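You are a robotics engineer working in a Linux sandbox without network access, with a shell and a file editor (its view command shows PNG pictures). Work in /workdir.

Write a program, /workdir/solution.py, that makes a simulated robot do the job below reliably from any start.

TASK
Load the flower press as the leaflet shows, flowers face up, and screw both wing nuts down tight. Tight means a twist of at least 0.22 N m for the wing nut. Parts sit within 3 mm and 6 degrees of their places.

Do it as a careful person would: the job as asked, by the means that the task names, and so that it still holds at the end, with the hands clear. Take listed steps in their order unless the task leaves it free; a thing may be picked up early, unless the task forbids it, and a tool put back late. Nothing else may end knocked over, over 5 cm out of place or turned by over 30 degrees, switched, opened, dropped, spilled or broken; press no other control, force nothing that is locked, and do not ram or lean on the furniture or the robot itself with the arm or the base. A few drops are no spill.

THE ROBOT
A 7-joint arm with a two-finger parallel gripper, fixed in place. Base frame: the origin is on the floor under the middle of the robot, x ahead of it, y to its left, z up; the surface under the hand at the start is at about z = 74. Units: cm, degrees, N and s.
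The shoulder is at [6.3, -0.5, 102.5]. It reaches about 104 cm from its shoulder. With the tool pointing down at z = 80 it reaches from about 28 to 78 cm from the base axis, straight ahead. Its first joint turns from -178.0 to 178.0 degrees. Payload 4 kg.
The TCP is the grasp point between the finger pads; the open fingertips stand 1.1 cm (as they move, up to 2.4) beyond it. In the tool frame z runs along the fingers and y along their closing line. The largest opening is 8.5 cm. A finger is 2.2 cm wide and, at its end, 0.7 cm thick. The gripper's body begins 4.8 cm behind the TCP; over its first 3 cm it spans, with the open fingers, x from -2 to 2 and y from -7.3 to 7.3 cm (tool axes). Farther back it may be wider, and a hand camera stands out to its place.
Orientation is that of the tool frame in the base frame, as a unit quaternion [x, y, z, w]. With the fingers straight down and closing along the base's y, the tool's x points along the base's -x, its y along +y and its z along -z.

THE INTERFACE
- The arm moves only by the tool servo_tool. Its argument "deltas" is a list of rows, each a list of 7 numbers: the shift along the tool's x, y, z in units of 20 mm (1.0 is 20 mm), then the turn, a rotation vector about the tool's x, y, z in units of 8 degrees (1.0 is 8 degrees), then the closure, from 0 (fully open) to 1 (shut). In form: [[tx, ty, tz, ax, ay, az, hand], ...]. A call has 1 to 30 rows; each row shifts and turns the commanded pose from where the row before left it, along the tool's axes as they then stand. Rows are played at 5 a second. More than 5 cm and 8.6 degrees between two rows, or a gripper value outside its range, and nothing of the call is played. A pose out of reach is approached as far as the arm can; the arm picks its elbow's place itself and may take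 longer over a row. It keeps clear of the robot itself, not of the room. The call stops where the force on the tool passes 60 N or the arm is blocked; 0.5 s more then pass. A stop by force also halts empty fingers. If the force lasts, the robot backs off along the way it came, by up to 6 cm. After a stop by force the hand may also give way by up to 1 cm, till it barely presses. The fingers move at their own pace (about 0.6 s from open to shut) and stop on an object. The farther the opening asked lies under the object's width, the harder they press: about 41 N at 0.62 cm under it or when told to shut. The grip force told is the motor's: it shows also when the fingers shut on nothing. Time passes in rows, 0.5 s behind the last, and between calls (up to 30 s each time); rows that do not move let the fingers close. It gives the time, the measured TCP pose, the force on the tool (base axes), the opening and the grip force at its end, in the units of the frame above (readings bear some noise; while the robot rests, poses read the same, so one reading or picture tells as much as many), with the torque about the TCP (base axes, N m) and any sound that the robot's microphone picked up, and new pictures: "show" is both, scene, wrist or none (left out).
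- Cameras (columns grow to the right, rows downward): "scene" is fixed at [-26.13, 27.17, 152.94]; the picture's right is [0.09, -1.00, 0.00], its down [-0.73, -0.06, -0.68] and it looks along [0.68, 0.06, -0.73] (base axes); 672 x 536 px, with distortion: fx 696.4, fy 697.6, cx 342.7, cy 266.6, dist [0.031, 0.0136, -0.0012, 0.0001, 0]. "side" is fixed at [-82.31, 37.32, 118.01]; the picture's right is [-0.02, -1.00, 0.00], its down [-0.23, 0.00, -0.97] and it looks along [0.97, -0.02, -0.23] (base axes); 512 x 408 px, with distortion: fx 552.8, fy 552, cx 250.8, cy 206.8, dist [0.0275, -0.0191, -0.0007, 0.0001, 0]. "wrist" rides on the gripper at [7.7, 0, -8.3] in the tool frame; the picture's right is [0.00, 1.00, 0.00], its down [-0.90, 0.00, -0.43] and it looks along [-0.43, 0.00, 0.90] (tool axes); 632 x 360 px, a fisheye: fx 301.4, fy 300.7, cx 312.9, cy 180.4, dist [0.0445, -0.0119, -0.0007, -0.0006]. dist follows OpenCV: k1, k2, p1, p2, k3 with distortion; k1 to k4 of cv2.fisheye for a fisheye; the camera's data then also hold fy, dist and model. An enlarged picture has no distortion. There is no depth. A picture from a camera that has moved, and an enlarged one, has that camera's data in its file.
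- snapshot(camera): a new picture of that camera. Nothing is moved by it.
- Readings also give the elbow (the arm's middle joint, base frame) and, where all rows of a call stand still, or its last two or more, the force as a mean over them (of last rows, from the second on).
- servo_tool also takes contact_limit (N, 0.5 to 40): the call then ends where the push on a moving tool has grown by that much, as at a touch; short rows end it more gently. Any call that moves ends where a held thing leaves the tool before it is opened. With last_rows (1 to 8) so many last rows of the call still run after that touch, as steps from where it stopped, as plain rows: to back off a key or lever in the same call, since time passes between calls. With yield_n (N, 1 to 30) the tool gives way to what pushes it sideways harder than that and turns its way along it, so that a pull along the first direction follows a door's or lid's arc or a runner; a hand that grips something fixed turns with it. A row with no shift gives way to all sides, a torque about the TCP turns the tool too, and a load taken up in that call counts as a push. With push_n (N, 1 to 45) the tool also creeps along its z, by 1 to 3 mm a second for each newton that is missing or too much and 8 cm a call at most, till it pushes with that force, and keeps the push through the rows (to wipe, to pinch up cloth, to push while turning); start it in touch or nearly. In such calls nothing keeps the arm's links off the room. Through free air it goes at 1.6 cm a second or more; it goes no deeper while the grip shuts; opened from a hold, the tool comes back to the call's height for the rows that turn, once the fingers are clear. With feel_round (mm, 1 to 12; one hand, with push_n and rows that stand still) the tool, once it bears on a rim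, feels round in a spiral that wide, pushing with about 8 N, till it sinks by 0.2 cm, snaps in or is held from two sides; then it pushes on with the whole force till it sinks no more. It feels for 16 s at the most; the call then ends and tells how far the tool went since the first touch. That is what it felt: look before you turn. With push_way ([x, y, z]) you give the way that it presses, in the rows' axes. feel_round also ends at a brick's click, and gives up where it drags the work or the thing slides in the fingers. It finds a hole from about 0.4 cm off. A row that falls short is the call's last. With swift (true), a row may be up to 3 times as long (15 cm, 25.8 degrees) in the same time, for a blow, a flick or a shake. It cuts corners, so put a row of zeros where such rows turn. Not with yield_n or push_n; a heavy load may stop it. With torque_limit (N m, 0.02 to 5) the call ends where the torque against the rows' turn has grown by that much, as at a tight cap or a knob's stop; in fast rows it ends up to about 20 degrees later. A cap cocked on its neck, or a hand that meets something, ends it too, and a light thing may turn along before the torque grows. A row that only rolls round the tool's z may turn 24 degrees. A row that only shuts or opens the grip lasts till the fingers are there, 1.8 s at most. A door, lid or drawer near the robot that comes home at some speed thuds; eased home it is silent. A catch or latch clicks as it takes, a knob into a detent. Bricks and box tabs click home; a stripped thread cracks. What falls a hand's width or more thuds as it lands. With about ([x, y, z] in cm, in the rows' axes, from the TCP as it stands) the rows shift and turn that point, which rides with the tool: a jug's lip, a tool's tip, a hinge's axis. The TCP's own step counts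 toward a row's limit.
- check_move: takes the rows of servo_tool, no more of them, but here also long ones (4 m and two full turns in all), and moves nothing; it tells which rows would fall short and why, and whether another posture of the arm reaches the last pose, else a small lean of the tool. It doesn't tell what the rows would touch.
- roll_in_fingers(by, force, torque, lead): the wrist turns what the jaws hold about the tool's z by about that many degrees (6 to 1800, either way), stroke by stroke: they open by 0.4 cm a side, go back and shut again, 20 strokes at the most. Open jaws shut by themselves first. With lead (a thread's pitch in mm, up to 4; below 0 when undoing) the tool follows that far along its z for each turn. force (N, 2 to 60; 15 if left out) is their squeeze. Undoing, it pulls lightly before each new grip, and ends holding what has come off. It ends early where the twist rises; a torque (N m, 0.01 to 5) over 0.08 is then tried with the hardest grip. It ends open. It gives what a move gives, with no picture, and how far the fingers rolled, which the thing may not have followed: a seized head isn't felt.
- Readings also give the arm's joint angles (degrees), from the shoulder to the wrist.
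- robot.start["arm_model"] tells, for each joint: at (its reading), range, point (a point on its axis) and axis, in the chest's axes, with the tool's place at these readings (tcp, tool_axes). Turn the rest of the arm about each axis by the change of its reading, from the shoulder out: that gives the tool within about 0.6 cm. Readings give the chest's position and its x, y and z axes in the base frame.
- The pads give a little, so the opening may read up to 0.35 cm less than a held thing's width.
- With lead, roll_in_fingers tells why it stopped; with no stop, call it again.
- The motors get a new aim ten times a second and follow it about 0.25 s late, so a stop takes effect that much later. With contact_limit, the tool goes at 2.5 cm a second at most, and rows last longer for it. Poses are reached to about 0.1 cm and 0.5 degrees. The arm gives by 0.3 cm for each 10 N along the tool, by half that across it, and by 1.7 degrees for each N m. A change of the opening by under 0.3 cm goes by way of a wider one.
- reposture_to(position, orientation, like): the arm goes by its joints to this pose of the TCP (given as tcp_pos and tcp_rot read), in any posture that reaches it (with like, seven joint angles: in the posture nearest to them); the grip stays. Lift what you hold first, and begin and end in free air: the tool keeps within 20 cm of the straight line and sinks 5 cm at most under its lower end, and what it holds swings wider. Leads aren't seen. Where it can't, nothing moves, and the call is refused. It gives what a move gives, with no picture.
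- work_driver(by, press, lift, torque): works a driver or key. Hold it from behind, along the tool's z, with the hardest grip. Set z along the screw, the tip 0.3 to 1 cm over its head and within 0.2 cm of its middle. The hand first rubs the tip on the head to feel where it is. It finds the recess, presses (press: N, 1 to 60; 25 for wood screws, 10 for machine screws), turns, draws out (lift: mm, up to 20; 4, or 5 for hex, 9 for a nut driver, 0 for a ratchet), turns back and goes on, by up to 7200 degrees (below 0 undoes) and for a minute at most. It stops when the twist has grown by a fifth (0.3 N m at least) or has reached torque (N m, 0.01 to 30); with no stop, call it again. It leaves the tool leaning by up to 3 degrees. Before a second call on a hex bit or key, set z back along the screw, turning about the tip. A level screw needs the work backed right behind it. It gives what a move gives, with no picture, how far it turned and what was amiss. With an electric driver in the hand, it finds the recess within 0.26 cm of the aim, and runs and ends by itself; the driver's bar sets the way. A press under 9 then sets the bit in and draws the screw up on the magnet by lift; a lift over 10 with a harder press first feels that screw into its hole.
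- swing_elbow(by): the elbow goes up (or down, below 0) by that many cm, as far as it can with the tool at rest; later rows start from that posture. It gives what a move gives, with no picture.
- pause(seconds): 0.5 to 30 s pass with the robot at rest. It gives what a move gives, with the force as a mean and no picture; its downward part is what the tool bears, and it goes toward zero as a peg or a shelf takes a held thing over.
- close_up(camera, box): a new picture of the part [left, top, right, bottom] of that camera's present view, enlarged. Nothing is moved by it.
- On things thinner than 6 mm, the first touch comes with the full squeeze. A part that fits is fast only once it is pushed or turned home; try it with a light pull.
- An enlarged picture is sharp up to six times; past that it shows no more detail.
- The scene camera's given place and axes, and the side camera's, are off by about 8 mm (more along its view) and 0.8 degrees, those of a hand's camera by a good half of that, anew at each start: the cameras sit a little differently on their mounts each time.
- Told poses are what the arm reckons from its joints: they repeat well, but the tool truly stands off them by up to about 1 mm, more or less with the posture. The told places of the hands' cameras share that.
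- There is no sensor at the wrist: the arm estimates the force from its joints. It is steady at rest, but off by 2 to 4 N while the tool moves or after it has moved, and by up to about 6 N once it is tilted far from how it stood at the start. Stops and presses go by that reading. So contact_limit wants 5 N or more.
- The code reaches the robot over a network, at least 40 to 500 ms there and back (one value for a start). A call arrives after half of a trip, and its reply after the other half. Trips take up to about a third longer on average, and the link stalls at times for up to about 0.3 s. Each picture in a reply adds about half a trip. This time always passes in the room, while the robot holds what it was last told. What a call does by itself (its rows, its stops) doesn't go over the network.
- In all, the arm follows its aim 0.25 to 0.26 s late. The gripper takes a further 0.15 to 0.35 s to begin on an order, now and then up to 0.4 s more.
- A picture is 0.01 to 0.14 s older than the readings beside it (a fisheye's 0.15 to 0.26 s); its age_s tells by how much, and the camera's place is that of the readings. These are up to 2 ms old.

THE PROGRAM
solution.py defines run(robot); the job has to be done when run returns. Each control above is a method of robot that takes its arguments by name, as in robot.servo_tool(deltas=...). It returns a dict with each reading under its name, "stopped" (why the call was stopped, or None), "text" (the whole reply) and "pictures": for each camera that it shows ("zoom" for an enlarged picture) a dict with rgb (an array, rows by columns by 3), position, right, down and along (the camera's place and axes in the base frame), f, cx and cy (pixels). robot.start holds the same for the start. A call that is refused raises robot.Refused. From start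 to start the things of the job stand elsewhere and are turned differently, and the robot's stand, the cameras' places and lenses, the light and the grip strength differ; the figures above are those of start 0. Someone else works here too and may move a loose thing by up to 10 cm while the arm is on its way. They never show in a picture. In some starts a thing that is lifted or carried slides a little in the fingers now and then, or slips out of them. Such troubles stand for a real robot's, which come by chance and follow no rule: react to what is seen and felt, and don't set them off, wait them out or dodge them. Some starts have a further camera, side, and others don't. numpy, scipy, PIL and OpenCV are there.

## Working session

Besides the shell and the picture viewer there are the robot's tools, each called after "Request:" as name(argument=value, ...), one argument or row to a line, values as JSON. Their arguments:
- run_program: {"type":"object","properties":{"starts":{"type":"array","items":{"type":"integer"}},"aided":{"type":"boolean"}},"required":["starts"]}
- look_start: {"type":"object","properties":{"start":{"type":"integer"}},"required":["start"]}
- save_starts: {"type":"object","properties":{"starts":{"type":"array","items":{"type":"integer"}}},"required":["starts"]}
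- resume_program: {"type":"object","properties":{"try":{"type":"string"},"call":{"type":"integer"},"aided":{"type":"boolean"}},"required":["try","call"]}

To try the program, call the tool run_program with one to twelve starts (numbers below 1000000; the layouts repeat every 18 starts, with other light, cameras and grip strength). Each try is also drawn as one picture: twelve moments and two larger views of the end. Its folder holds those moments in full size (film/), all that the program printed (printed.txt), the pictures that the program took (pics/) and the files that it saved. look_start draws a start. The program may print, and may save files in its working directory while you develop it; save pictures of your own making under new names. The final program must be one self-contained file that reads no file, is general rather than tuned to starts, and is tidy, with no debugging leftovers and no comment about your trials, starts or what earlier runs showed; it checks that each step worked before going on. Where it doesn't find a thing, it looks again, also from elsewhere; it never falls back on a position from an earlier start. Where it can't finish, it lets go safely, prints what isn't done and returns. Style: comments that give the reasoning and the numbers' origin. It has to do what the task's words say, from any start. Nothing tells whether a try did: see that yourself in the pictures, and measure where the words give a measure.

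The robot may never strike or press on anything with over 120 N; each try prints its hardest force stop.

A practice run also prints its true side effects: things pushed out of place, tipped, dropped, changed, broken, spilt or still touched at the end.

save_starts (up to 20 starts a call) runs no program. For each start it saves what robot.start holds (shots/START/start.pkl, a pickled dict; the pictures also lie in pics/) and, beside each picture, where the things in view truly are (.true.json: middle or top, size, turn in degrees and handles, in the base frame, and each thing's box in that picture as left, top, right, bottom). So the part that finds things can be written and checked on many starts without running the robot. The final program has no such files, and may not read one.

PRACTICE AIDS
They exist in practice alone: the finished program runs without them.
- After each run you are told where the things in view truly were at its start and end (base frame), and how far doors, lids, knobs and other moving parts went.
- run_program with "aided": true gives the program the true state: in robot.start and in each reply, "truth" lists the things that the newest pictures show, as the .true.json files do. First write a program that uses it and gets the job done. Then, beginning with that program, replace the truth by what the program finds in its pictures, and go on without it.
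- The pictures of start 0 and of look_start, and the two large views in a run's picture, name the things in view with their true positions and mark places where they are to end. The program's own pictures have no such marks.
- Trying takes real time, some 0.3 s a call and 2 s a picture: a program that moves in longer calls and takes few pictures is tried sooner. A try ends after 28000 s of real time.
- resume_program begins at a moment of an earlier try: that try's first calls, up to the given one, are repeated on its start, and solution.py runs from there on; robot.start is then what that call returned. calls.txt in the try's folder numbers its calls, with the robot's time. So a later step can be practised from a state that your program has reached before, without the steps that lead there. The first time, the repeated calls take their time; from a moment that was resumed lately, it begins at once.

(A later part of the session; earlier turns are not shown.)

```bash
cd /workdir; sed -n 1,420p solution.py
```

```text
"""Loads the flower press as its leaflet shows and screws both wing nuts down tight.

A fixed camera gives the board's rough place. The hand camera then surveys the board, is calibrated on the
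plates and the fingertips, and finds each part by fitting its edges. Each part is taken with a grasp that keeps
the hand clear, found anew in the hand, threaded on the studs and checked on its seat. A part that lies badly
is set down upright and taken again; one that has slipped or been moved is looked for. The nuts are turned half
a turn at a time till the torque stops the wrist. Lengths are in cm, angles in degrees, forces in N.
"""
import contextlib
import functools
import itertools

import cv2
import numpy as np
from scipy.ndimage import maximum_filter1d
from scipy.optimize import least_squares, linear_sum_assignment
from scipy.spatial.transform import Rotation

EX, EY, EZ = np.eye(3)


# ---------------------------------------------------------------- poses (4 x 4 matrices, cm and degrees)

def pose(rotation=np.eye(3), place=(0, 0, 0)):
    matrix = np.eye(4)
    matrix[:3, :3], matrix[:3, 3] = rotation, place
    return matrix


def shift(x=0.0, y=0.0, z=0.0):
    return pose(place=(x, y, z))


def turn(axis, degrees):
    return pose(Rotation.from_rotvec(np.radians(degrees) * np.asarray(axis, float)).as_matrix())


def inverse(matrix):
    return np.linalg.inv(matrix)


def apply(matrix, points):
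    return np.asarray(points, float) @ matrix[:3, :3].T + matrix[:3, 3]


def unit(vectors):
    return vectors / np.maximum(np.linalg.norm(vectors, axis=-1, keepdims=True), 1e-9)


def wrap(degrees, period=360):
    return (degrees + period / 2) % period - period / 2


def heading(vector):
    return np.degrees(np.arctan2(vector[1], vector[0]))


def angle_between(a, b):
    return np.degrees(np.arccos(np.clip(unit(a) @ unit(b), -1, 1)))


def tilt_of(matrix):
    return angle_between(matrix[:3, 2], EZ)


def distance(a, b):
    return np.linalg.norm(a[:3, 3] - b[:3, 3])


def level(place, degrees=0.0):
    """An upright frame at the place, its x along the given heading."""
    return shift(*place) @ turn(EZ, degrees)


def levelled(at):
    """A fitted pose, set level if it is so within the fit's noise."""
    return at if tilt_of(at) > 2 else level(at[:3, 3], heading(at[:3, 0]))


def pointing_down(place, degrees):
    """The tool with its fingers straight down and its x (the camera's side) along the given heading."""
    return level(place, degrees) @ turn(EX, 180)


def least_turn(a, b):
    """The smallest turn that takes the direction a to the direction b."""
    return turn(unit(np.cross(a, b)), angle_between(a, b))


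# ---------------------------------------------------------------- shapes made of convex prisms

def circle(radius, centre=(0, 0), corners=36):
    angles = np.arange(corners) * 2 * np.pi / corners
    return np.column_stack([np.cos(angles), np.sin(angles)]) * radius + centre


def rectangle(x0, x1, y0, y1):
    return np.array([[x0, y0], [x1, y0], [x1, y1], [x0, y1]], float)


def raised(outline, z):
    return np.column_stack([outline, np.full(len(outline), z)])


class Prism:
    """A convex outline (anticlockwise) drawn out from z = low to z = high, then set at a pose."""

    def __init__(self, outline, low, high, at=np.eye(4)):
        outline = np.asarray(outline, float)
        self.plan, self.at = (outline, low, high), at
        side = np.roll(outline, -1, axis=0) - outline
        normals = np.vstack([raised(unit(side[:, ::-1] * [1, -1]), 0), -EZ, EZ])
        self.low, self.high = apply(at, raised(outline, low)), apply(at, raised(outline, high))
        self.corners = np.vstack([self.low, self.high])
        self.normals = normals @ at[:3, :3].T
        self.offsets = (self.corners @ self.normals.T).max(axis=0)

    def placed(self, at):
        return Prism(*self.plan, at @ self.at)

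    def skin(self, spacing):
        """Points all over the surface, about so far apart."""
        def steps(a, b):
            return np.linspace(a, b, int(np.linalg.norm(b - a, axis=-1).max() / spacing) + 2)

        rings = [0 * self.low + self.low.mean(axis=0), self.low, self.high, 0 * self.high + self.high.mean(axis=0)]
        return np.vstack([steps(p, q)[1:] for a, b in zip(rings, rings[1:]) for ring in steps(a, b)[1:]
                          for p, q in zip(ring, np.roll(ring, 1, axis=0))])

    def edges(self):
        """Each edge as its two ends and the normals of the two faces that meet there."""
        count = len(self.low)
        for i in range(count):
            j = (i + 1) % count
            yield self.low[i], self.low[j], self.normals[i], self.normals[-2]
            yield self.high[i], self.high[j], self.normals[i], self.normals[-1]
            yield self.low[j], self.high[j], self.normals[i], self.normals[j]

    def crossing(self, points, eye):
        """Where the lines from the points (0) to the eye (1) enter and leave; they miss if enter > leave."""
        rate = (eye - points) @ self.normals.T
        at = (self.offsets - points @ self.normals.T) / np.where(np.abs(rate) < 1e-9, 1e-9, rate)
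        return np.where(rate < 0, at, -np.inf).max(axis=1), np.where(rate >= 0, at, np.inf).min(axis=1)

    def hides(self, points, eye):
        enter, leave = self.crossing(points, eye)
        return (enter < leave) & (leave > 1e-3) & (enter < 1)


def box(x0, x1, y0, y1, z0, z1, at=np.eye(4)):
    return Prism(rectangle(x0, x1, y0, y1), z0, z1, at)


class Shape:
    """What a part looks like: its solids, the rims on its flat faces, and points along all their edges.

    A rim is (centre x, z, radius, +1 or -1 for the way its face looks). use(point) picks the solids' edges
    that show reliably.
    """

    def __init__(self, solids, rims, spacing, use=None):
        self.solids = solids
        samples = []
        for index, solid in enumerate(solids):
            for a, b, first, second in solid.edges():
                count = max(1, round(np.linalg.norm(b - a) / spacing))
                for point in a + np.outer((np.arange(count) + 0.5) / count, b - a):
                    if use is None or use(point):
                        samples.append([*point, *unit(b - a), *first, *second, index])
        for x, z, radius, way in rims:
            for c, s in circle(1, corners=24):
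                samples.append([x + radius * c, radius * s, z, -s, c, 0, *way * EZ, *way * EZ, 0])
        samples = np.array(samples)
        self.points, self.tangents, self.first, self.second = np.split(samples[:, :12], 4, axis=1)
        self.owner = samples[:, 12]
        # The facets of a round wall meet at 10 degrees and make no line; a rim has the same face twice.
        meet = (self.first * self.second).sum(axis=1)
        self.sharp = (meet < 0.5) | (meet > 0.9999)
        self.corners = np.vstack([solid.corners for solid in solids])
        self.middle = (self.corners.min(axis=0) + self.corners.max(axis=0)) / 2
        self.radius = np.linalg.norm(self.corners - self.middle, axis=1).max()

    def seen_from(self, eye):
        """The indices of the edge points that are in sight."""
        sight = eye - self.points
        first, second = (sight * self.first).sum(axis=1) > 0, (sight * self.second).sum(axis=1) > 0
        index = np.flatnonzero((first != second) | (first & second & self.sharp))
        for number, solid in enumerate(self.solids):
            index = index[(self.owner[index] == number) | ~solid.hides(self.points[index], eye)]
        return index


# ---------------------------------------------------------------- the kit, as measured in close-ups
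# Each part's frame is in the middle of its underside, with z up through its hole or holes.

STUD_X = 5.9            # the studs, and the holes of all plates, are this far from the middle
STUD_TOP, BASE_THICK = 6.7, 1.4
HUB_RADIUS, HUB_HEIGHT, WING_SPAN, WING_THICK = 0.663, 0.805, 3.44, 0.27
RING_RADIUS = 0.955     # buffers and washers alike
WING = [(0.5, 0.12), (1.19, 0.42), (1.71, 1.12), (1.72, 1.59), (1.39, 1.83), (0.96, 1.68), (0.5, 0.7)]
THICKNESS = {"felt pad": 0.4, "yellow card": 0.27, "blue card": 0.27, "pink card": 0.27, "lid": 1.0,
             "buffer": 0.8, "washer": 0.2}


def plate_shape(thickness):
    rims = [(x, z, 0.375, way) for x in (-STUD_X, STUD_X) for z, way in ((0, -1), (thickness, 1))]
    return Shape([box(-7.5, 7.5, -2.5, 2.5, 0, thickness)], rims, 0.4)


def ring_shape(thickness, use=None):
    return Shape([Prism(circle(RING_RADIUS), 0, thickness)], [(0, 0, 0.33, -1), (0, thickness, 0.33, 1)],
                 0.15, use=use)


CARDS, RINGS = ("yellow card", "blue card", "pink card"), ("buffer", "washer")
PLATES, SMALL = ("felt pad", *CARDS, "lid"), (*RINGS, "wing nut")
SHAPES = {name: plate_shape(THICKNESS[name]) for name in PLATES}
SHAPES["buffer"] = ring_shape(THICKNESS["buffer"])
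SHAPES["washer"] = ring_shape(THICKNESS["washer"], use=lambda p: p[2] > 0.19)  # its wall mirrors the wood
SHAPES["wing nut"] = Shape(
    [Prism(circle(HUB_RADIUS), 0, HUB_HEIGHT)]
    + [Prism(WING, -WING_THICK / 2, WING_THICK / 2, turn(EZ, a) @ turn(EX, 90)) for a in (0, 180)],
    [(0, 0, 0.33, -1), (0, HUB_HEIGHT, 0.33, 1)], 0.11)

# Log red/green and log green/blue, both less the grey felt's, and the share of the face that has a pattern.
LOOKS = {"felt pad": (0, 0, 0), "yellow card": (0.07, 0.45, 0.1), "blue card": (-0.2, -0.12, 0.1),
         "pink card": (0.17, -0.03, 0.1), "lid": (0.08, 0.16, 0.05)}


def stud_shape(places):
    """Studs in the press's frame: M6, chamfered to a 4 mm flat. Their upper 1 cm shows over a full stack."""
    return Shape([Prism(circle(0.301, (x, 0)), STUD_TOP - 1, STUD_TOP - 0.11) for x in places],
                 [(x, STUD_TOP, 0.2, 1) for x in places], 0.06, use=lambda p: p[2] > STUD_TOP - 0.99)


STUDS, STUD = stud_shape((-STUD_X, STUD_X)), stud_shape((0,))
PRESS = [box(-7.5, 7.5, -2.5, 2.5, 0, BASE_THICK),
         *[Prism(circle(0.3, (x, 0), 8), 0, STUD_TOP) for x in (-STUD_X, STUD_X)]]

# The board's frame is on its face under the middle of the press, x along the press, y away from the robot.
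TABLE_TOP, BOARD_THICK, RISER_HEIGHT = 74.0, 1.2, 0.8
RISER = (-5.1, 5.1, -1.35, 1.35)  # the outline of each of the blocks that the plates wait on
RISERS = [(x, y) for x in (-22.5, 22.5) for y in (-17.8, -9.8, -1.8, 6.2)]
LEAFLET_Y = 12.4
LEAFLET = box(-21.4, 21.4, 0, 0.3, 0, 31, shift(y=LEAFLET_Y) @ turn(EX, -25))
BOARD = [box(-35, 35, -21.5, 31.5, -BOARD_THICK, 0), LEAFLET,
         box(-5.2, 5.2, -3.4, 3.4, 0, 0.7), box(-8.3, 8.3, -1.6, 1.6, 0, 0.7),              # the fences round the press
         *[box(*RISER, 0, RISER_HEIGHT, shift(x, y)) for x, y in RISERS],
         *[Prism(circle(0.65, (x, -9.5), 8), 0, 1.05) for x in (-2.8, 2.8)],                # the washers' posts
         *[Prism(circle(0.3, (side * x, y), 8), 0, 0.45) for x, y in ((4.6, -16.6), (8.6, -9.6)) for side in (-1, 1)]]


# ---------------------------------------------------------------- the hand, in the tool frame

OPEN, SHUT = 8.5, 0.7  # the fingers are not shut further, as brushing the ground closes them by some mm more
# The hand camera as the robot's description gives it; its true mount is found by calibration.
NOMINAL_MOUNT = shift(7.69, 0, -8.3) @ turn(EY, -25.45) @ turn(EZ, 90)
ACROSS = turn(EZ, 90) @ turn(EX, 90)  # for outlines that are drawn in the tool's y and z


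def fingertip(gap):
    """How far the fingertips stand beyond the TCP: they swing on 5.7 cm links (checked by touching the board)."""
    return np.sqrt(5.715 ** 2 - (gap / 2 - 0.6) ** 2) - 3.295


def fingertip_shape(gap):
    """The pads' front end edges as the hand camera sees them: rounding makes them look 0.3 cm short."""
    end = fingertip(gap) - 0.31
    pads = [box(-1.1, 1.1, gap / 2, gap / 2 + 0.65, end - 3.4, end, turn(EZ, a)) for a in (0, 180)]
    return Shape(pads, [], 0.04, use=lambda p: p[0] > 1.09 and p[2] > end - 0.01 and 0.1 < abs(p[1]) - gap / 2 < 0.55)


def finger_solids(gap):
    """The two pads and the fingers' ends behind them."""
    tip, inner = fingertip(gap), gap / 2
    back = [(inner + 0.2, tip - 4.5), (inner + 2.3, tip - 4.5), (inner + 1.4, tip - 1.2), (inner + 0.75, tip - 0.9),
            (inner + 0.2, tip - 0.9)]
    finger = [box(-1.1, 1.1, inner, inner + 0.72, tip - 3.75, tip), Prism(back, -0.8, 0.8, ACROSS)]
    return finger + [solid.placed(turn(EZ, 180)) for solid in finger]


def hand_solids(gap):
    """The rest, as the side camera shows it: links, palm, wrist, camera, plug, and the arm's own sensor."""
    tip, inner = fingertip(gap), gap / 2
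    links = Prism([(0.8, -10.5), (7.3, -9), (7.3, -7), (inner + 2.6, tip - 3.8), (inner + 0.3, tip - 3.8), (0.8, -8)],
                  -1.95, 1.95, ACROSS)
    return [links, links.placed(turn(EZ, 180)), box(-2, 2, -3, 3, -10.5, -4.8),
            Prism(circle(4.2, corners=10), -35, -10.5), box(4, 10.4, -1.7, 1.7, -13, -8.9),
            box(-5.1, -2.7, -1.7, 1.7, -13.2, -9), box(3.5, 8.7, -4.7, 4.7, -17.7, -14.7)]


# ---------------------------------------------------------------- pictures, and shapes fitted to their edges

SEEN = 0.6  # the share of its edges that a fit has to meet; a true one meets 0.75 or more, a chance one about 0.3


def sample(image, pixels):
    """The image's values at pixel places that are given as rows by columns by 2."""
    pixels = pixels.astype(np.float32)
    return cv2.remap(image, pixels[..., 0], pixels[..., 1], cv2.INTER_LINEAR, borderMode=cv2.BORDER_REPLICATE)


class View:
    """A picture without distortion, the pose of its camera, and the solids that may stand in front of things."""

    def __init__(self, picture, camera, tool=None, screens=()):
        self.rgb = picture["rgb"].astype(np.float32)
        self.f, self.centre = picture["f"], np.array([picture["cx"], picture["cy"]])
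        self.camera, self.tool, self.screens = camera, tool, list(screens)
        self.size = np.array(self.rgb.shape[1::-1])
        self.contrasts = {}

    @property
    def eye(self):
        return self.camera[:3, 3]

    def project(self, points):
        local = (points - self.eye) @ self.camera[:3, :3]
        return local[..., :2] / np.maximum(local[..., 2:], 0.1) * self.f + self.centre

    def ray(self, pixel):
        return self.camera[:3, :3] @ np.append((np.asarray(pixel) - self.centre) / self.f, 1)

    def on_level(self, pixel, z):
        ray = self.ray(pixel)
        return self.eye + ray * (z - self.eye[2]) / ray[2]

    def pixels_per_cm(self, point):
        return self.f / max((point - self.eye) @ self.camera[:3, 2], 1)

    def shows(self, points):
        pixels = self.project(points)
        shown = ((pixels > 4) & (pixels < self.size - 5)).all(axis=-1)
        for screen in self.screens:
            shown &= ~screen.hides(points, self.eye)
        return shown

    def contrast(self, blur):
        """Log brightness and two log colour ratios. Colour counts for more, as shadows hardly change it."""
        if blur not in self.contrasts:
            r, g, b = np.moveaxis(np.log(cv2.GaussianBlur(self.rgb, (0, 0), blur) + 25), 2, 0)
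            self.contrasts[blur] = np.dstack([(r + g + b) / 3, 2.5 * (r - g), 2.5 * (g - b)])
        return self.contrasts[blur]

    def edge_points(self, shape, at):
        """The shape's edge points that this view shows, and the normals of those edges in the picture."""
        index = shape.seen_from(apply(inverse(at), self.eye))
        index = index[self.shows(apply(at, shape.points[index]))]
        points = shape.points[index]
        along = self.project(apply(at, points + 0.01 * shape.tangents[index])) - self.project(apply(at, points))
        return points, unit(along[:, ::-1] * [1, -1])


def nudged(shape, steps):
    """Poses for rows of (x, y, z in cm, turns about x, y, z in degrees), about the shape's middle."""
    steps = np.atleast_2d(steps)
    poses = np.tile(np.eye(4), (len(steps), 1, 1))
    poses[:, :3, :3] = Rotation.from_rotvec(np.radians(steps[:, 3:])).as_matrix()
    poses[:, :3, 3] = shape.middle + steps[:, :3] - poses[:, :3, :3] @ shape.middle
    return poses


def moved(poses, points):
    return np.einsum("kij,nj->kni", poses[:, :3, :3], points) + poses[:, None, :3, 3]


def search(shape, at, view, spans, step, possible=lambda poses: True):
    """The possible pose within +-spans (as in nudged) whose edges lie best on the picture's, tried every step cm."""
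    points, normals = view.edge_points(shape, at)
    if len(points) < 12:
        return at
    strides = [step] * 3 + [np.degrees(step / shape.radius)] * 3
    axes = [np.arange(-int(span / stride), int(span / stride) + 1) * stride for span, stride in zip(spans, strides)]
    poses = at @ nudged(shape, np.array(list(itertools.product(*axes))))
    blur = round(max(1.0, 0.4 * step * view.pixels_per_cm(at[:3, 3])), 1)
    image, scores = view.contrast(blur), []
    for some in np.array_split(poses, len(poses) // 2000 + 1):
        pixels = view.project(moved(some, points))
        change = sample(image, pixels + 1.2 * blur * normals) - sample(image, pixels - 1.2 * blur * normals)
        scores.append(np.tanh(np.linalg.norm(change, axis=2) / 0.4).mean(axis=1))
    return poses[np.argmax(np.concatenate(scores) * possible(poses))]


def edge_offsets(view, pixels, normals, reach):
    """For each pixel, how far along its normal the likeliest edge within reach lies, and how plain that is."""
    steps = np.arange(-np.ceil(reach) - 3, np.ceil(reach) + 3.1, 0.5)
    lines = pixels[:, None] + steps[:, None] * normals[:, None]
    along = (normals[:, ::-1] * [1, -1])[:, None]

    def slope(image):
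        profile = sum(sample(image, lines + aside * along) for aside in (-1.5, 0, 1.5)) / 3
        return np.linalg.norm(profile[:, 4:] - profile[:, :-4], axis=2)

    strength, plain, steps = slope(view.contrast(0.8)), slope(view.rgb), steps[2:-2]
    peaks = (strength >= np.roll(strength, 1, axis=1)) & (strength >= np.roll(strength, -1, axis=1))
    merit = peaks * np.sqrt(strength) * np.exp(-0.7 * (steps / reach) ** 2) * (np.abs(steps) <= reach)
    best = merit.argmax(axis=1)
    # The logarithm pulls an edge toward its dark side, so its exact place is taken from the plain values.
    weights = plain ** 3 * (np.abs(steps - steps[best][:, None]) <= 1.5) + 1e-9
    rows = np.arange(len(best))
    return (weights * steps).sum(axis=1) / weights.sum(axis=1), strength[rows, best] * (merit[rows, best] > 0)


def best_of(fits):
    """Of several (pose, share), the one that fits best."""
    return max(fits, key=lambda entry: entry[1])


def fit(shape, at, views, reach, spread):
    """Draws the shape onto the views' edges from up to reach cm off; spread says how free it is (as in nudged).

    Returns the pose and the share of the shape's edges in sight that were met within about a pixel.
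    """
    spread = np.asarray(spread, float)
    probes = nudged(shape, np.vstack([np.zeros(6), np.diag(spread) * 1e-3]))
    total, share = np.zeros(6), 0.0
    for stage in (1, 0.7, 0.5, 0.35, 0.25, 0.15, 0, 0):
        slopes, offsets, weights, limits = [], [], [], []
        for view in views:
            points, normals = view.edge_points(shape, at)
```

```bash
cd /workdir; grep -n -E "^class |^def |^    def " solution.py | sed -n 60,260p; grep -n "stand_up" solution.py
```

```text
494:def board_from_plates(plates, z):
517:def plate_looks(view, face, sides=(-1, 1)):
519:    def logs(xs, ys):
529:def unlike(looks, name):
535:def best_looks(seen):
541:def read_face(views, face):
558:def sight_plates(views, frame, half):
581:def find_fallen(views, name, frame, others):
597:    def poses_of(values):
603:    def merit(values, margin):
630:def fit_plate(name, at, views, reach):
637:def tint(view, name):
643:def likeness(view, name, frame, half, cell):
651:    def edge_round(radius, width):
662:def find_small(views, name, frame, half):
671:def meeting_point(views, pixels):
677:class Silhouette:
681:    def __init__(self, view, name, point):
696:    def centred(self, outlines):
708:    def compare(self, shape, at):
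716:def poses_by_silhouette(views, name, point):
722:    def judged(attitude):
727:    def best(attitudes):
743:def poses_of_washer(views, place, ground, others):
773:def best_pose(views, name, guesses):
790:def undistorted(picture):
799:def told_camera(picture):
804:def solve_mount(sightings):
811:    def mount(values):
814:    def misses(values):
829:class Setback(Exception):
837:class Arm:
841:    def __init__(self, robot):
853:    def tool(self):
857:    def gap(self):
861:    def gripping(self):
865:    def posture(self, place, fingers):
875:    def roll(self, tool):
879:    def drawn_in(self, tool):
885:    def at_height(self, tool, z):
888:    def reaches(self, tool, roll=150):
897:    def path(self, start, end, stride):
918:    def ask(self, control, **arguments):
924:    def play(self, rows, **options):
934:    def follow(self, poses, **options):
938:    def go(self, *targets, stride=4.5):
947:    def stand_up(self):
964:    def creep(self, target, stride=0.4, limit=7):
968:    def settle(self, target, within=0.04, tries=6):
981:    def roll_by(self, degrees, step=22.5, **options):
986:    def grip(self, gap):
990:    def look(self, point, radius):
1003:    def view(self, picture):
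1011:    def match_readings(self, views):
1024:def row_between(a, b):
1032:class Part:
1033:    def __init__(self, name, at, face_down=False):
1037:    def middle(self):
1041:    def solids(self):
1046:def hand_points(*gaps):
1052:class Ground:
1056:    def __init__(self, board, solids):
1068:    def cells(self, points):
1071:    def lifts(self, at, points, berth):
1080:    def lift(self, at, points, berth):
1083:    def hand_lift(self, tool, *gaps):
1089:class Hold:
1092:    def __init__(self, part, tool, width, opening):
1096:    def tool(self, at):
1100:    def lift(self, ground, at):
1103:    def resting(self, lean):
1107:    def lean_left(self):
1121:    def drop(self):
1126:def jaws(part):
1157:def attitudes(part, closing):
1167:def pad_places(name, line, axis, depth):
1184:def choose_grasp(part, arm, ground, next_step):
1231:def push_starts(part, skin, way, arm):
1247:def choose_push(part, arm, ground):
1294:class Job:
1295:    def __init__(self, robot):
1304:    def solids(self, without=None):
1308:    def ground(self, without=None):
1311:    def ground_under(self, part):
1319:    def travel(self, target):
1326:    def carry(self, *targets):
1340:    def look(self, point, radius, without=None):
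1348:    def views_of(self, point, radius, without=None, attempt=0):
1370:    def find_board(self):
1385:    def place_board(self, plates, z):
1391:    def wide_views(self, attempt=0):
1402:    def calibrate(self, attempt):
1431:    def on_press(self, place):
1434:    def on_leaflet(self, place):
1439:    def plates_in(self, views):
1444:    def wanted(self, names):
1448:    def note_plates(self, views):
1469:    def check_plates(self, views):
1478:    def note_fallen(self, views, name, place):
1512:    def missing(self, name):
1516:    def note_small(self, views, name, attempt):
1539:    def inspect(self, name, place, attempt=0):
1553:    def prepare(self, attempt):
1564:    def find_studs(self, attempt):
1576:    def seat(self, x):
1581:    def release_pose(self, hold, seat, ground):
1600:    def tipping_pose(self, hold, ground):
1617:    def free_places(self, hold, ground):
1626:    def find_again(part, views, least=SEEN):
1636:    def shove(self, part):
1657:    def take(self, part, seat):
1702:    def lift_off(self):
1715:    def look_in_hand(self):
1748:    def sight_stud(self, tool, x):
1765:    def thread_on(self, x):
1799:    def slide_down(self, end):
1816:    def let_go(self, rise=3):
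1825:    def lay_down(self, seen=True):
1864:    def set_down(self, tool):
1873:    def turn_over(self):
1882:    def look_at_seat(self, x, radius, attempt):
1894:    def check_seated(self, name, x, attempt):
1921:    def start_nut(self, x):
1940:    def on_stud(self, at):
1945:    def find_nut(self, x, z, view=None):
1958:    def stroke(self, x, at, end, step, **options):
1981:    def tighten(self, x, at, stops=2):
2004:    def make_fast(self, attempt, at=None):
2016:    def fit_next(self, *parts):
2043:    def free_hand(self):
2060:    def withdraw(self):
2070:    def try_again(self, attempt):
2096:    def check_first_nut(self, attempt):
2102:    def load(self):
2110:def insist(step, tries):
2121:def run(robot):
947:    def stand_up(self):
1405:        arm.stand_up()
2076:        self.arm.stand_up()
```

```bash
cd /workdir; sed -n 826,1030p solution.py
```

```text
# ---------------------------------------------------------------- the arm

class Setback(Exception):
    """A step did not work; it may at another try."""


# A picture that shows nothing of what is expected may also leave a sum or a fit without a solution.
TROUBLES = (Setback, ValueError, ArithmeticError, IndexError, cv2.error)


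class Arm:
    """Moves the tool to poses and takes close-ups with the hand camera."""
    STILL = [np.zeros(6)] * 3  # the arm creeps on for half a second, and a picture is 0.25 s older than its pose

    def __init__(self, robot):
        self.robot, self.reading = robot, robot.start
        self.lens = robot.start["pictures"]["wrist"]
        self.mount, self.white = NOMINAL_MOUNT, np.ones(3)
        self.told_mount, self.told_room = NOMINAL_MOUNT, np.eye(4)  # they turn a picture's data into the tool's pose
        self.asked_gap = OPEN
        model = robot.start["arm_model"]
        points = np.array(model["point"] + [model["tcp"]]) + robot.start["chest position"]
        self.shoulder = np.append(points[0, :2], points[1, 2])
        self.upper_arm, self.forearm, self.hand = (np.linalg.norm(points[i + 2] - points[i]) for i in (1, 3, 5))

    @property
    def tool(self):
        return pose(Rotation.from_quat(self.reading["tcp_rot"]).as_matrix(), self.reading["tcp_pos"])

    @property
    def gap(self):
        return self.reading["finger_gap"]

    @property
    def gripping(self):
        """Empty fingers read under 0.7 N, unless they have shut on each other."""
        return self.reading["grip_force"] > 1 and self.gap > 0.12

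    def posture(self, place, fingers):
        """With the elbow up: the tool's pose when the wrist is not rolled, and the forearm's axes."""
        out = place - self.hand * fingers - self.shoulder
        reach, sideways = np.linalg.norm(out), unit(np.cross(EZ, out))
        lift = np.arccos(np.clip((self.upper_arm ** 2 + reach ** 2 - self.forearm ** 2)
                                 / (2 * self.upper_arm * reach), -1, 1))
        along = unit(out - self.upper_arm * apply(turn(sideways, -np.degrees(lift)), unit(out)))
        forearm = pose(np.column_stack([np.cross(along, sideways), -sideways, along]))
        return shift(*place) @ least_turn(along, fingers) @ forearm, forearm

    def roll(self, tool):
        """What the wrist's two rolling joints make together at this pose, clockwise about the tool's z."""
        return heading((inverse(self.posture(tool[:3, 3], tool[:3, 2])[0]) @ tool)[:3, 0])

    def drawn_in(self, tool):
        """The pose, shifted on the level as far as the elbow needs: it sets the wrist 24.3 to 73.5 cm out."""
        out = tool[:3, 3] - self.hand * tool[:3, 2] - self.shoulder
        limits = np.sqrt(np.maximum(np.array([25.6, self.upper_arm + self.forearm - 1.3]) ** 2 - out[2] ** 2, 18 ** 2))
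        return shift(*unit(out[:2]) * np.clip(np.linalg.norm(out[:2]), *limits) - out[:2]) @ tool

    def at_height(self, tool, z):
        return self.drawn_in(shift(z=z - tool[2, 3]) @ tool)

    def reaches(self, tool, roll=150):
        """Whether the pose leaves room in the elbow, in the wrist's bend (up to 117) and in its roll (175)."""
        if distance(self.drawn_in(tool), tool) > 1e-6:
            return False
        fingers = tool[:3, 2] @ self.posture(tool[:3, 3], tool[:3, 2])[1][:3, :3]
        bend, both = angle_between(fingers, EZ), self.roll(tool)
        first = wrap(heading(fingers), 180) if bend > 10 else 0  # the first of the two sets the way of the bend
        return bend < 108 and abs(both) < roll and abs(both - first) < roll

    def path(self, start, end, stride):
        """Poses along a straight line, eased at both ends, that roll the way round that the last joint can."""
        swing = Rotation.from_matrix(least_turn(start[:3, 2], end[:3, 2])[:3, :3]).as_rotvec()
        rolls = self.roll(start), self.roll(end)
        shares, poses = np.linspace(0, 1, 21), []

        def between(share):
            place = start[:3, 3] + share * (end[:3, 3] - start[:3, 3])
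            fingers = Rotation.from_rotvec(share * swing).apply(start[:3, 2])
            tool = self.posture(place, fingers)[0] @ turn(EZ, rolls[0] + share * (rolls[1] - rolls[0]))
            return self.drawn_in(tool) if 0.001 < share < 0.999 and distance(start, end) > 6 else tool

        steps = np.array([row_between(between(a), between(b)) for a, b in zip(shares, shares[1:])])
        rows = np.maximum(np.linalg.norm(steps[:, :3], axis=1) * 2 / stride, np.linalg.norm(steps[:, 3:], axis=1))
        rows = np.append(0, np.cumsum(rows + 1e-9))
        count = int(np.ceil(rows[-1])) + (rows[-1] > 2)
        lengths = np.array([0.5] + [1] * (count - 2) + [0.5] if count > 2 else [1] * count)
        for done in np.cumsum(lengths) / lengths.sum():
            poses.append(between(np.interp(done * rows[-1], rows, shares)))
        return poses

    def ask(self, control, **arguments):
        try:
            return getattr(self.robot, control)(**arguments)
        except self.robot.Refused as refusal:
            raise Setback(f"the robot refused a call ({refusal})") from refusal

    def play(self, rows, **options):
        """Plays rows of six numbers with the grip as it is asked; says whether they were cut short."""
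        closure = float(np.clip(1 - self.asked_gap / OPEN, 0, 1))
        rows = [[*map(float, row), closure] for row in rows]
        for first in range(0, len(rows), 30):
            self.reading = self.ask("servo_tool", deltas=rows[first:first + 30], **options)
            if self.reading["stopped"]:
                return True
        return False

    def follow(self, poses, **options):
        poses = [self.tool, *poses]
        return self.play([row_between(a, b) for a, b in zip(poses, poses[1:])] + self.STILL, **options)

    def go(self, *targets, stride=4.5):
        """Through free air, by way of these poses."""
        poses = [self.tool]
        for target in targets:
            poses += self.path(poses[-1], target, stride)
        self.follow(poses[1:])
        if distance(self.tool, targets[-1]) > 1 or angle_between(self.tool[:3, 0], targets[-1][:3, 0]) > 3:
            raise Setback(f"the arm stopped short ({self.reading['stopped']})")

    def stand_up(self):
        """Takes the posture that this class reckons with, if the elbow is out to the side or the wrist bent backward.

        The tool may swing widely as the posture changes, so it first rises over the leaflet's top.
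        """
        for aside, (out, up) in itertools.product((0, 20, -20), ((38, 8), (30, 12), (46, 4))):
            if abs(self.reading["joint angles"][2]) > 50 or self.reading["joint angles"][5] < 0:
                way = heading(self.tool[:3, 3] - self.shoulder) + aside
                tool = pointing_down(self.shoulder + apply(turn(EZ, way), (out, 0, up)), way)
                if self.tool[2, 3] < self.shoulder[2] - 3:
                    start, way_up = self.tool, tool[:3, 3] - self.tool[:3, 3]
                    self.follow([shift(*share * way_up) @ start for share in np.linspace(0.05, 1, 20)])
                with contextlib.suppress(Setback):
                    self.reading = self.ask("reposture_to", position=tool[:3, 3].tolist(),
                                            orientation=Rotation.from_matrix(tool[:3, :3]).as_quat().tolist(),
                                            like=[way, 15, 0, 85, 0, 80, 0])

    def creep(self, target, stride=0.4, limit=7):
        """Slowly to the target, or to a touch on the way; says whether it touched."""
        return self.follow(self.path(self.tool, target, stride), contact_limit=limit)

    def settle(self, target, within=0.04, tries=6):
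        """The joints stick and slip by about 1 mm at the tool, so what is missing is asked for again.

        It ends at a touch. In free air the force's reading wanders by up to 4.3 N.
        """
        before = np.array(self.reading["contact_force"])
        for _ in range(tries):
            missing = row_between(self.tool, target)
            there = np.linalg.norm(self.tool[:2, 3] - target[:2, 3]) < within and np.abs(missing).max() < 0.05
            if there or np.linalg.norm(self.reading["contact_force"] - before) > 4.5:
                return
            self.play([0.7 * missing] + self.STILL[1:])

    def roll_by(self, degrees, step=22.5, **options):
        """Turns the tool about its own z, clockwise; says whether that was cut short."""
        count = int(np.ceil(abs(degrees) / step + 1e-9))
        return self.play([[0, 0, 0, 0, 0, degrees / count / 8]] * count, **options)

    def grip(self, gap):
        self.asked_gap = gap
        self.play([np.zeros(6)])

    def look(self, point, radius):
        """A close-up of a ball of this radius round the point."""
        local = apply(inverse(self.tool @ self.mount), point)
        lens = np.array([[self.lens["f"], 0, self.lens["cx"]], [0, self.lens["fy"], self.lens["cy"]], [0, 0, 1]])
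        pixel = cv2.fisheye.projectPoints(local[None, None], np.zeros(3), np.zeros(3), lens,
                                          np.asarray(self.lens["dist"], float))[0].ravel()
        size = np.array(self.lens["rgb"].shape[1::-1])
        half = max(40, self.lens["f"] * np.arctan(radius / np.linalg.norm(local)))
        pixel = np.clip(pixel, 0, size)
        corners = np.clip([pixel - half, pixel + half], 0, size)
        picture = self.ask("close_up", camera="wrist", box=corners.ravel().astype(int).tolist())["pictures"]["zoom"]
        return self.view({**picture, "tcp_pos": self.reading["tcp_pos"]})

    def view(self, picture):
        """A close-up as a View, with the camera's mount and colour cast as they are known by now."""
        tool = inverse(self.told_room) @ told_camera(picture) @ inverse(self.told_mount)
        view = View({**picture, "rgb": picture["rgb"] / self.white}, tool @ self.mount, tool,
                    [solid.placed(tool) for solid in finger_solids(self.gap) + hand_solids(self.gap)[:4]])
        view.picture = picture
        return view

    def match_readings(self, views):
        """Makes the pictures' data agree with the tool's readings; returns the views anew.

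        They differ by a shift that stays in the room and by one that rides with the tool, of up to 5 mm. Views
        straight down with several headings tell the two apart; what is vertical is taken to ride with the tool.
        """
        ways = np.vstack([np.hstack([np.eye(3, 2), view.tool[:3, :3]]) for view in views])
        misses = np.concatenate([view.tool[:3, 3] - view.picture["tcp_pos"] for view in views])
        shifts = np.linalg.lstsq(ways, misses, rcond=None)[0]
        self.told_room, self.told_mount = self.told_room @ shift(*shifts[:2]), shift(*shifts[2:]) @ self.told_mount
        return [self.view(view.picture) for view in views]


def row_between(a, b):
    """The step from pose a to pose b in servo_tool's units: 2 cm and 8 degrees."""
    step = inverse(a) @ b
    return np.append(step[:3, 3] / 2, np.degrees(Rotation.from_matrix(step[:3, :3]).as_rotvec()) / 8)


# ---------------------------------------------------------------- keeping clear, and choosing a grasp
```

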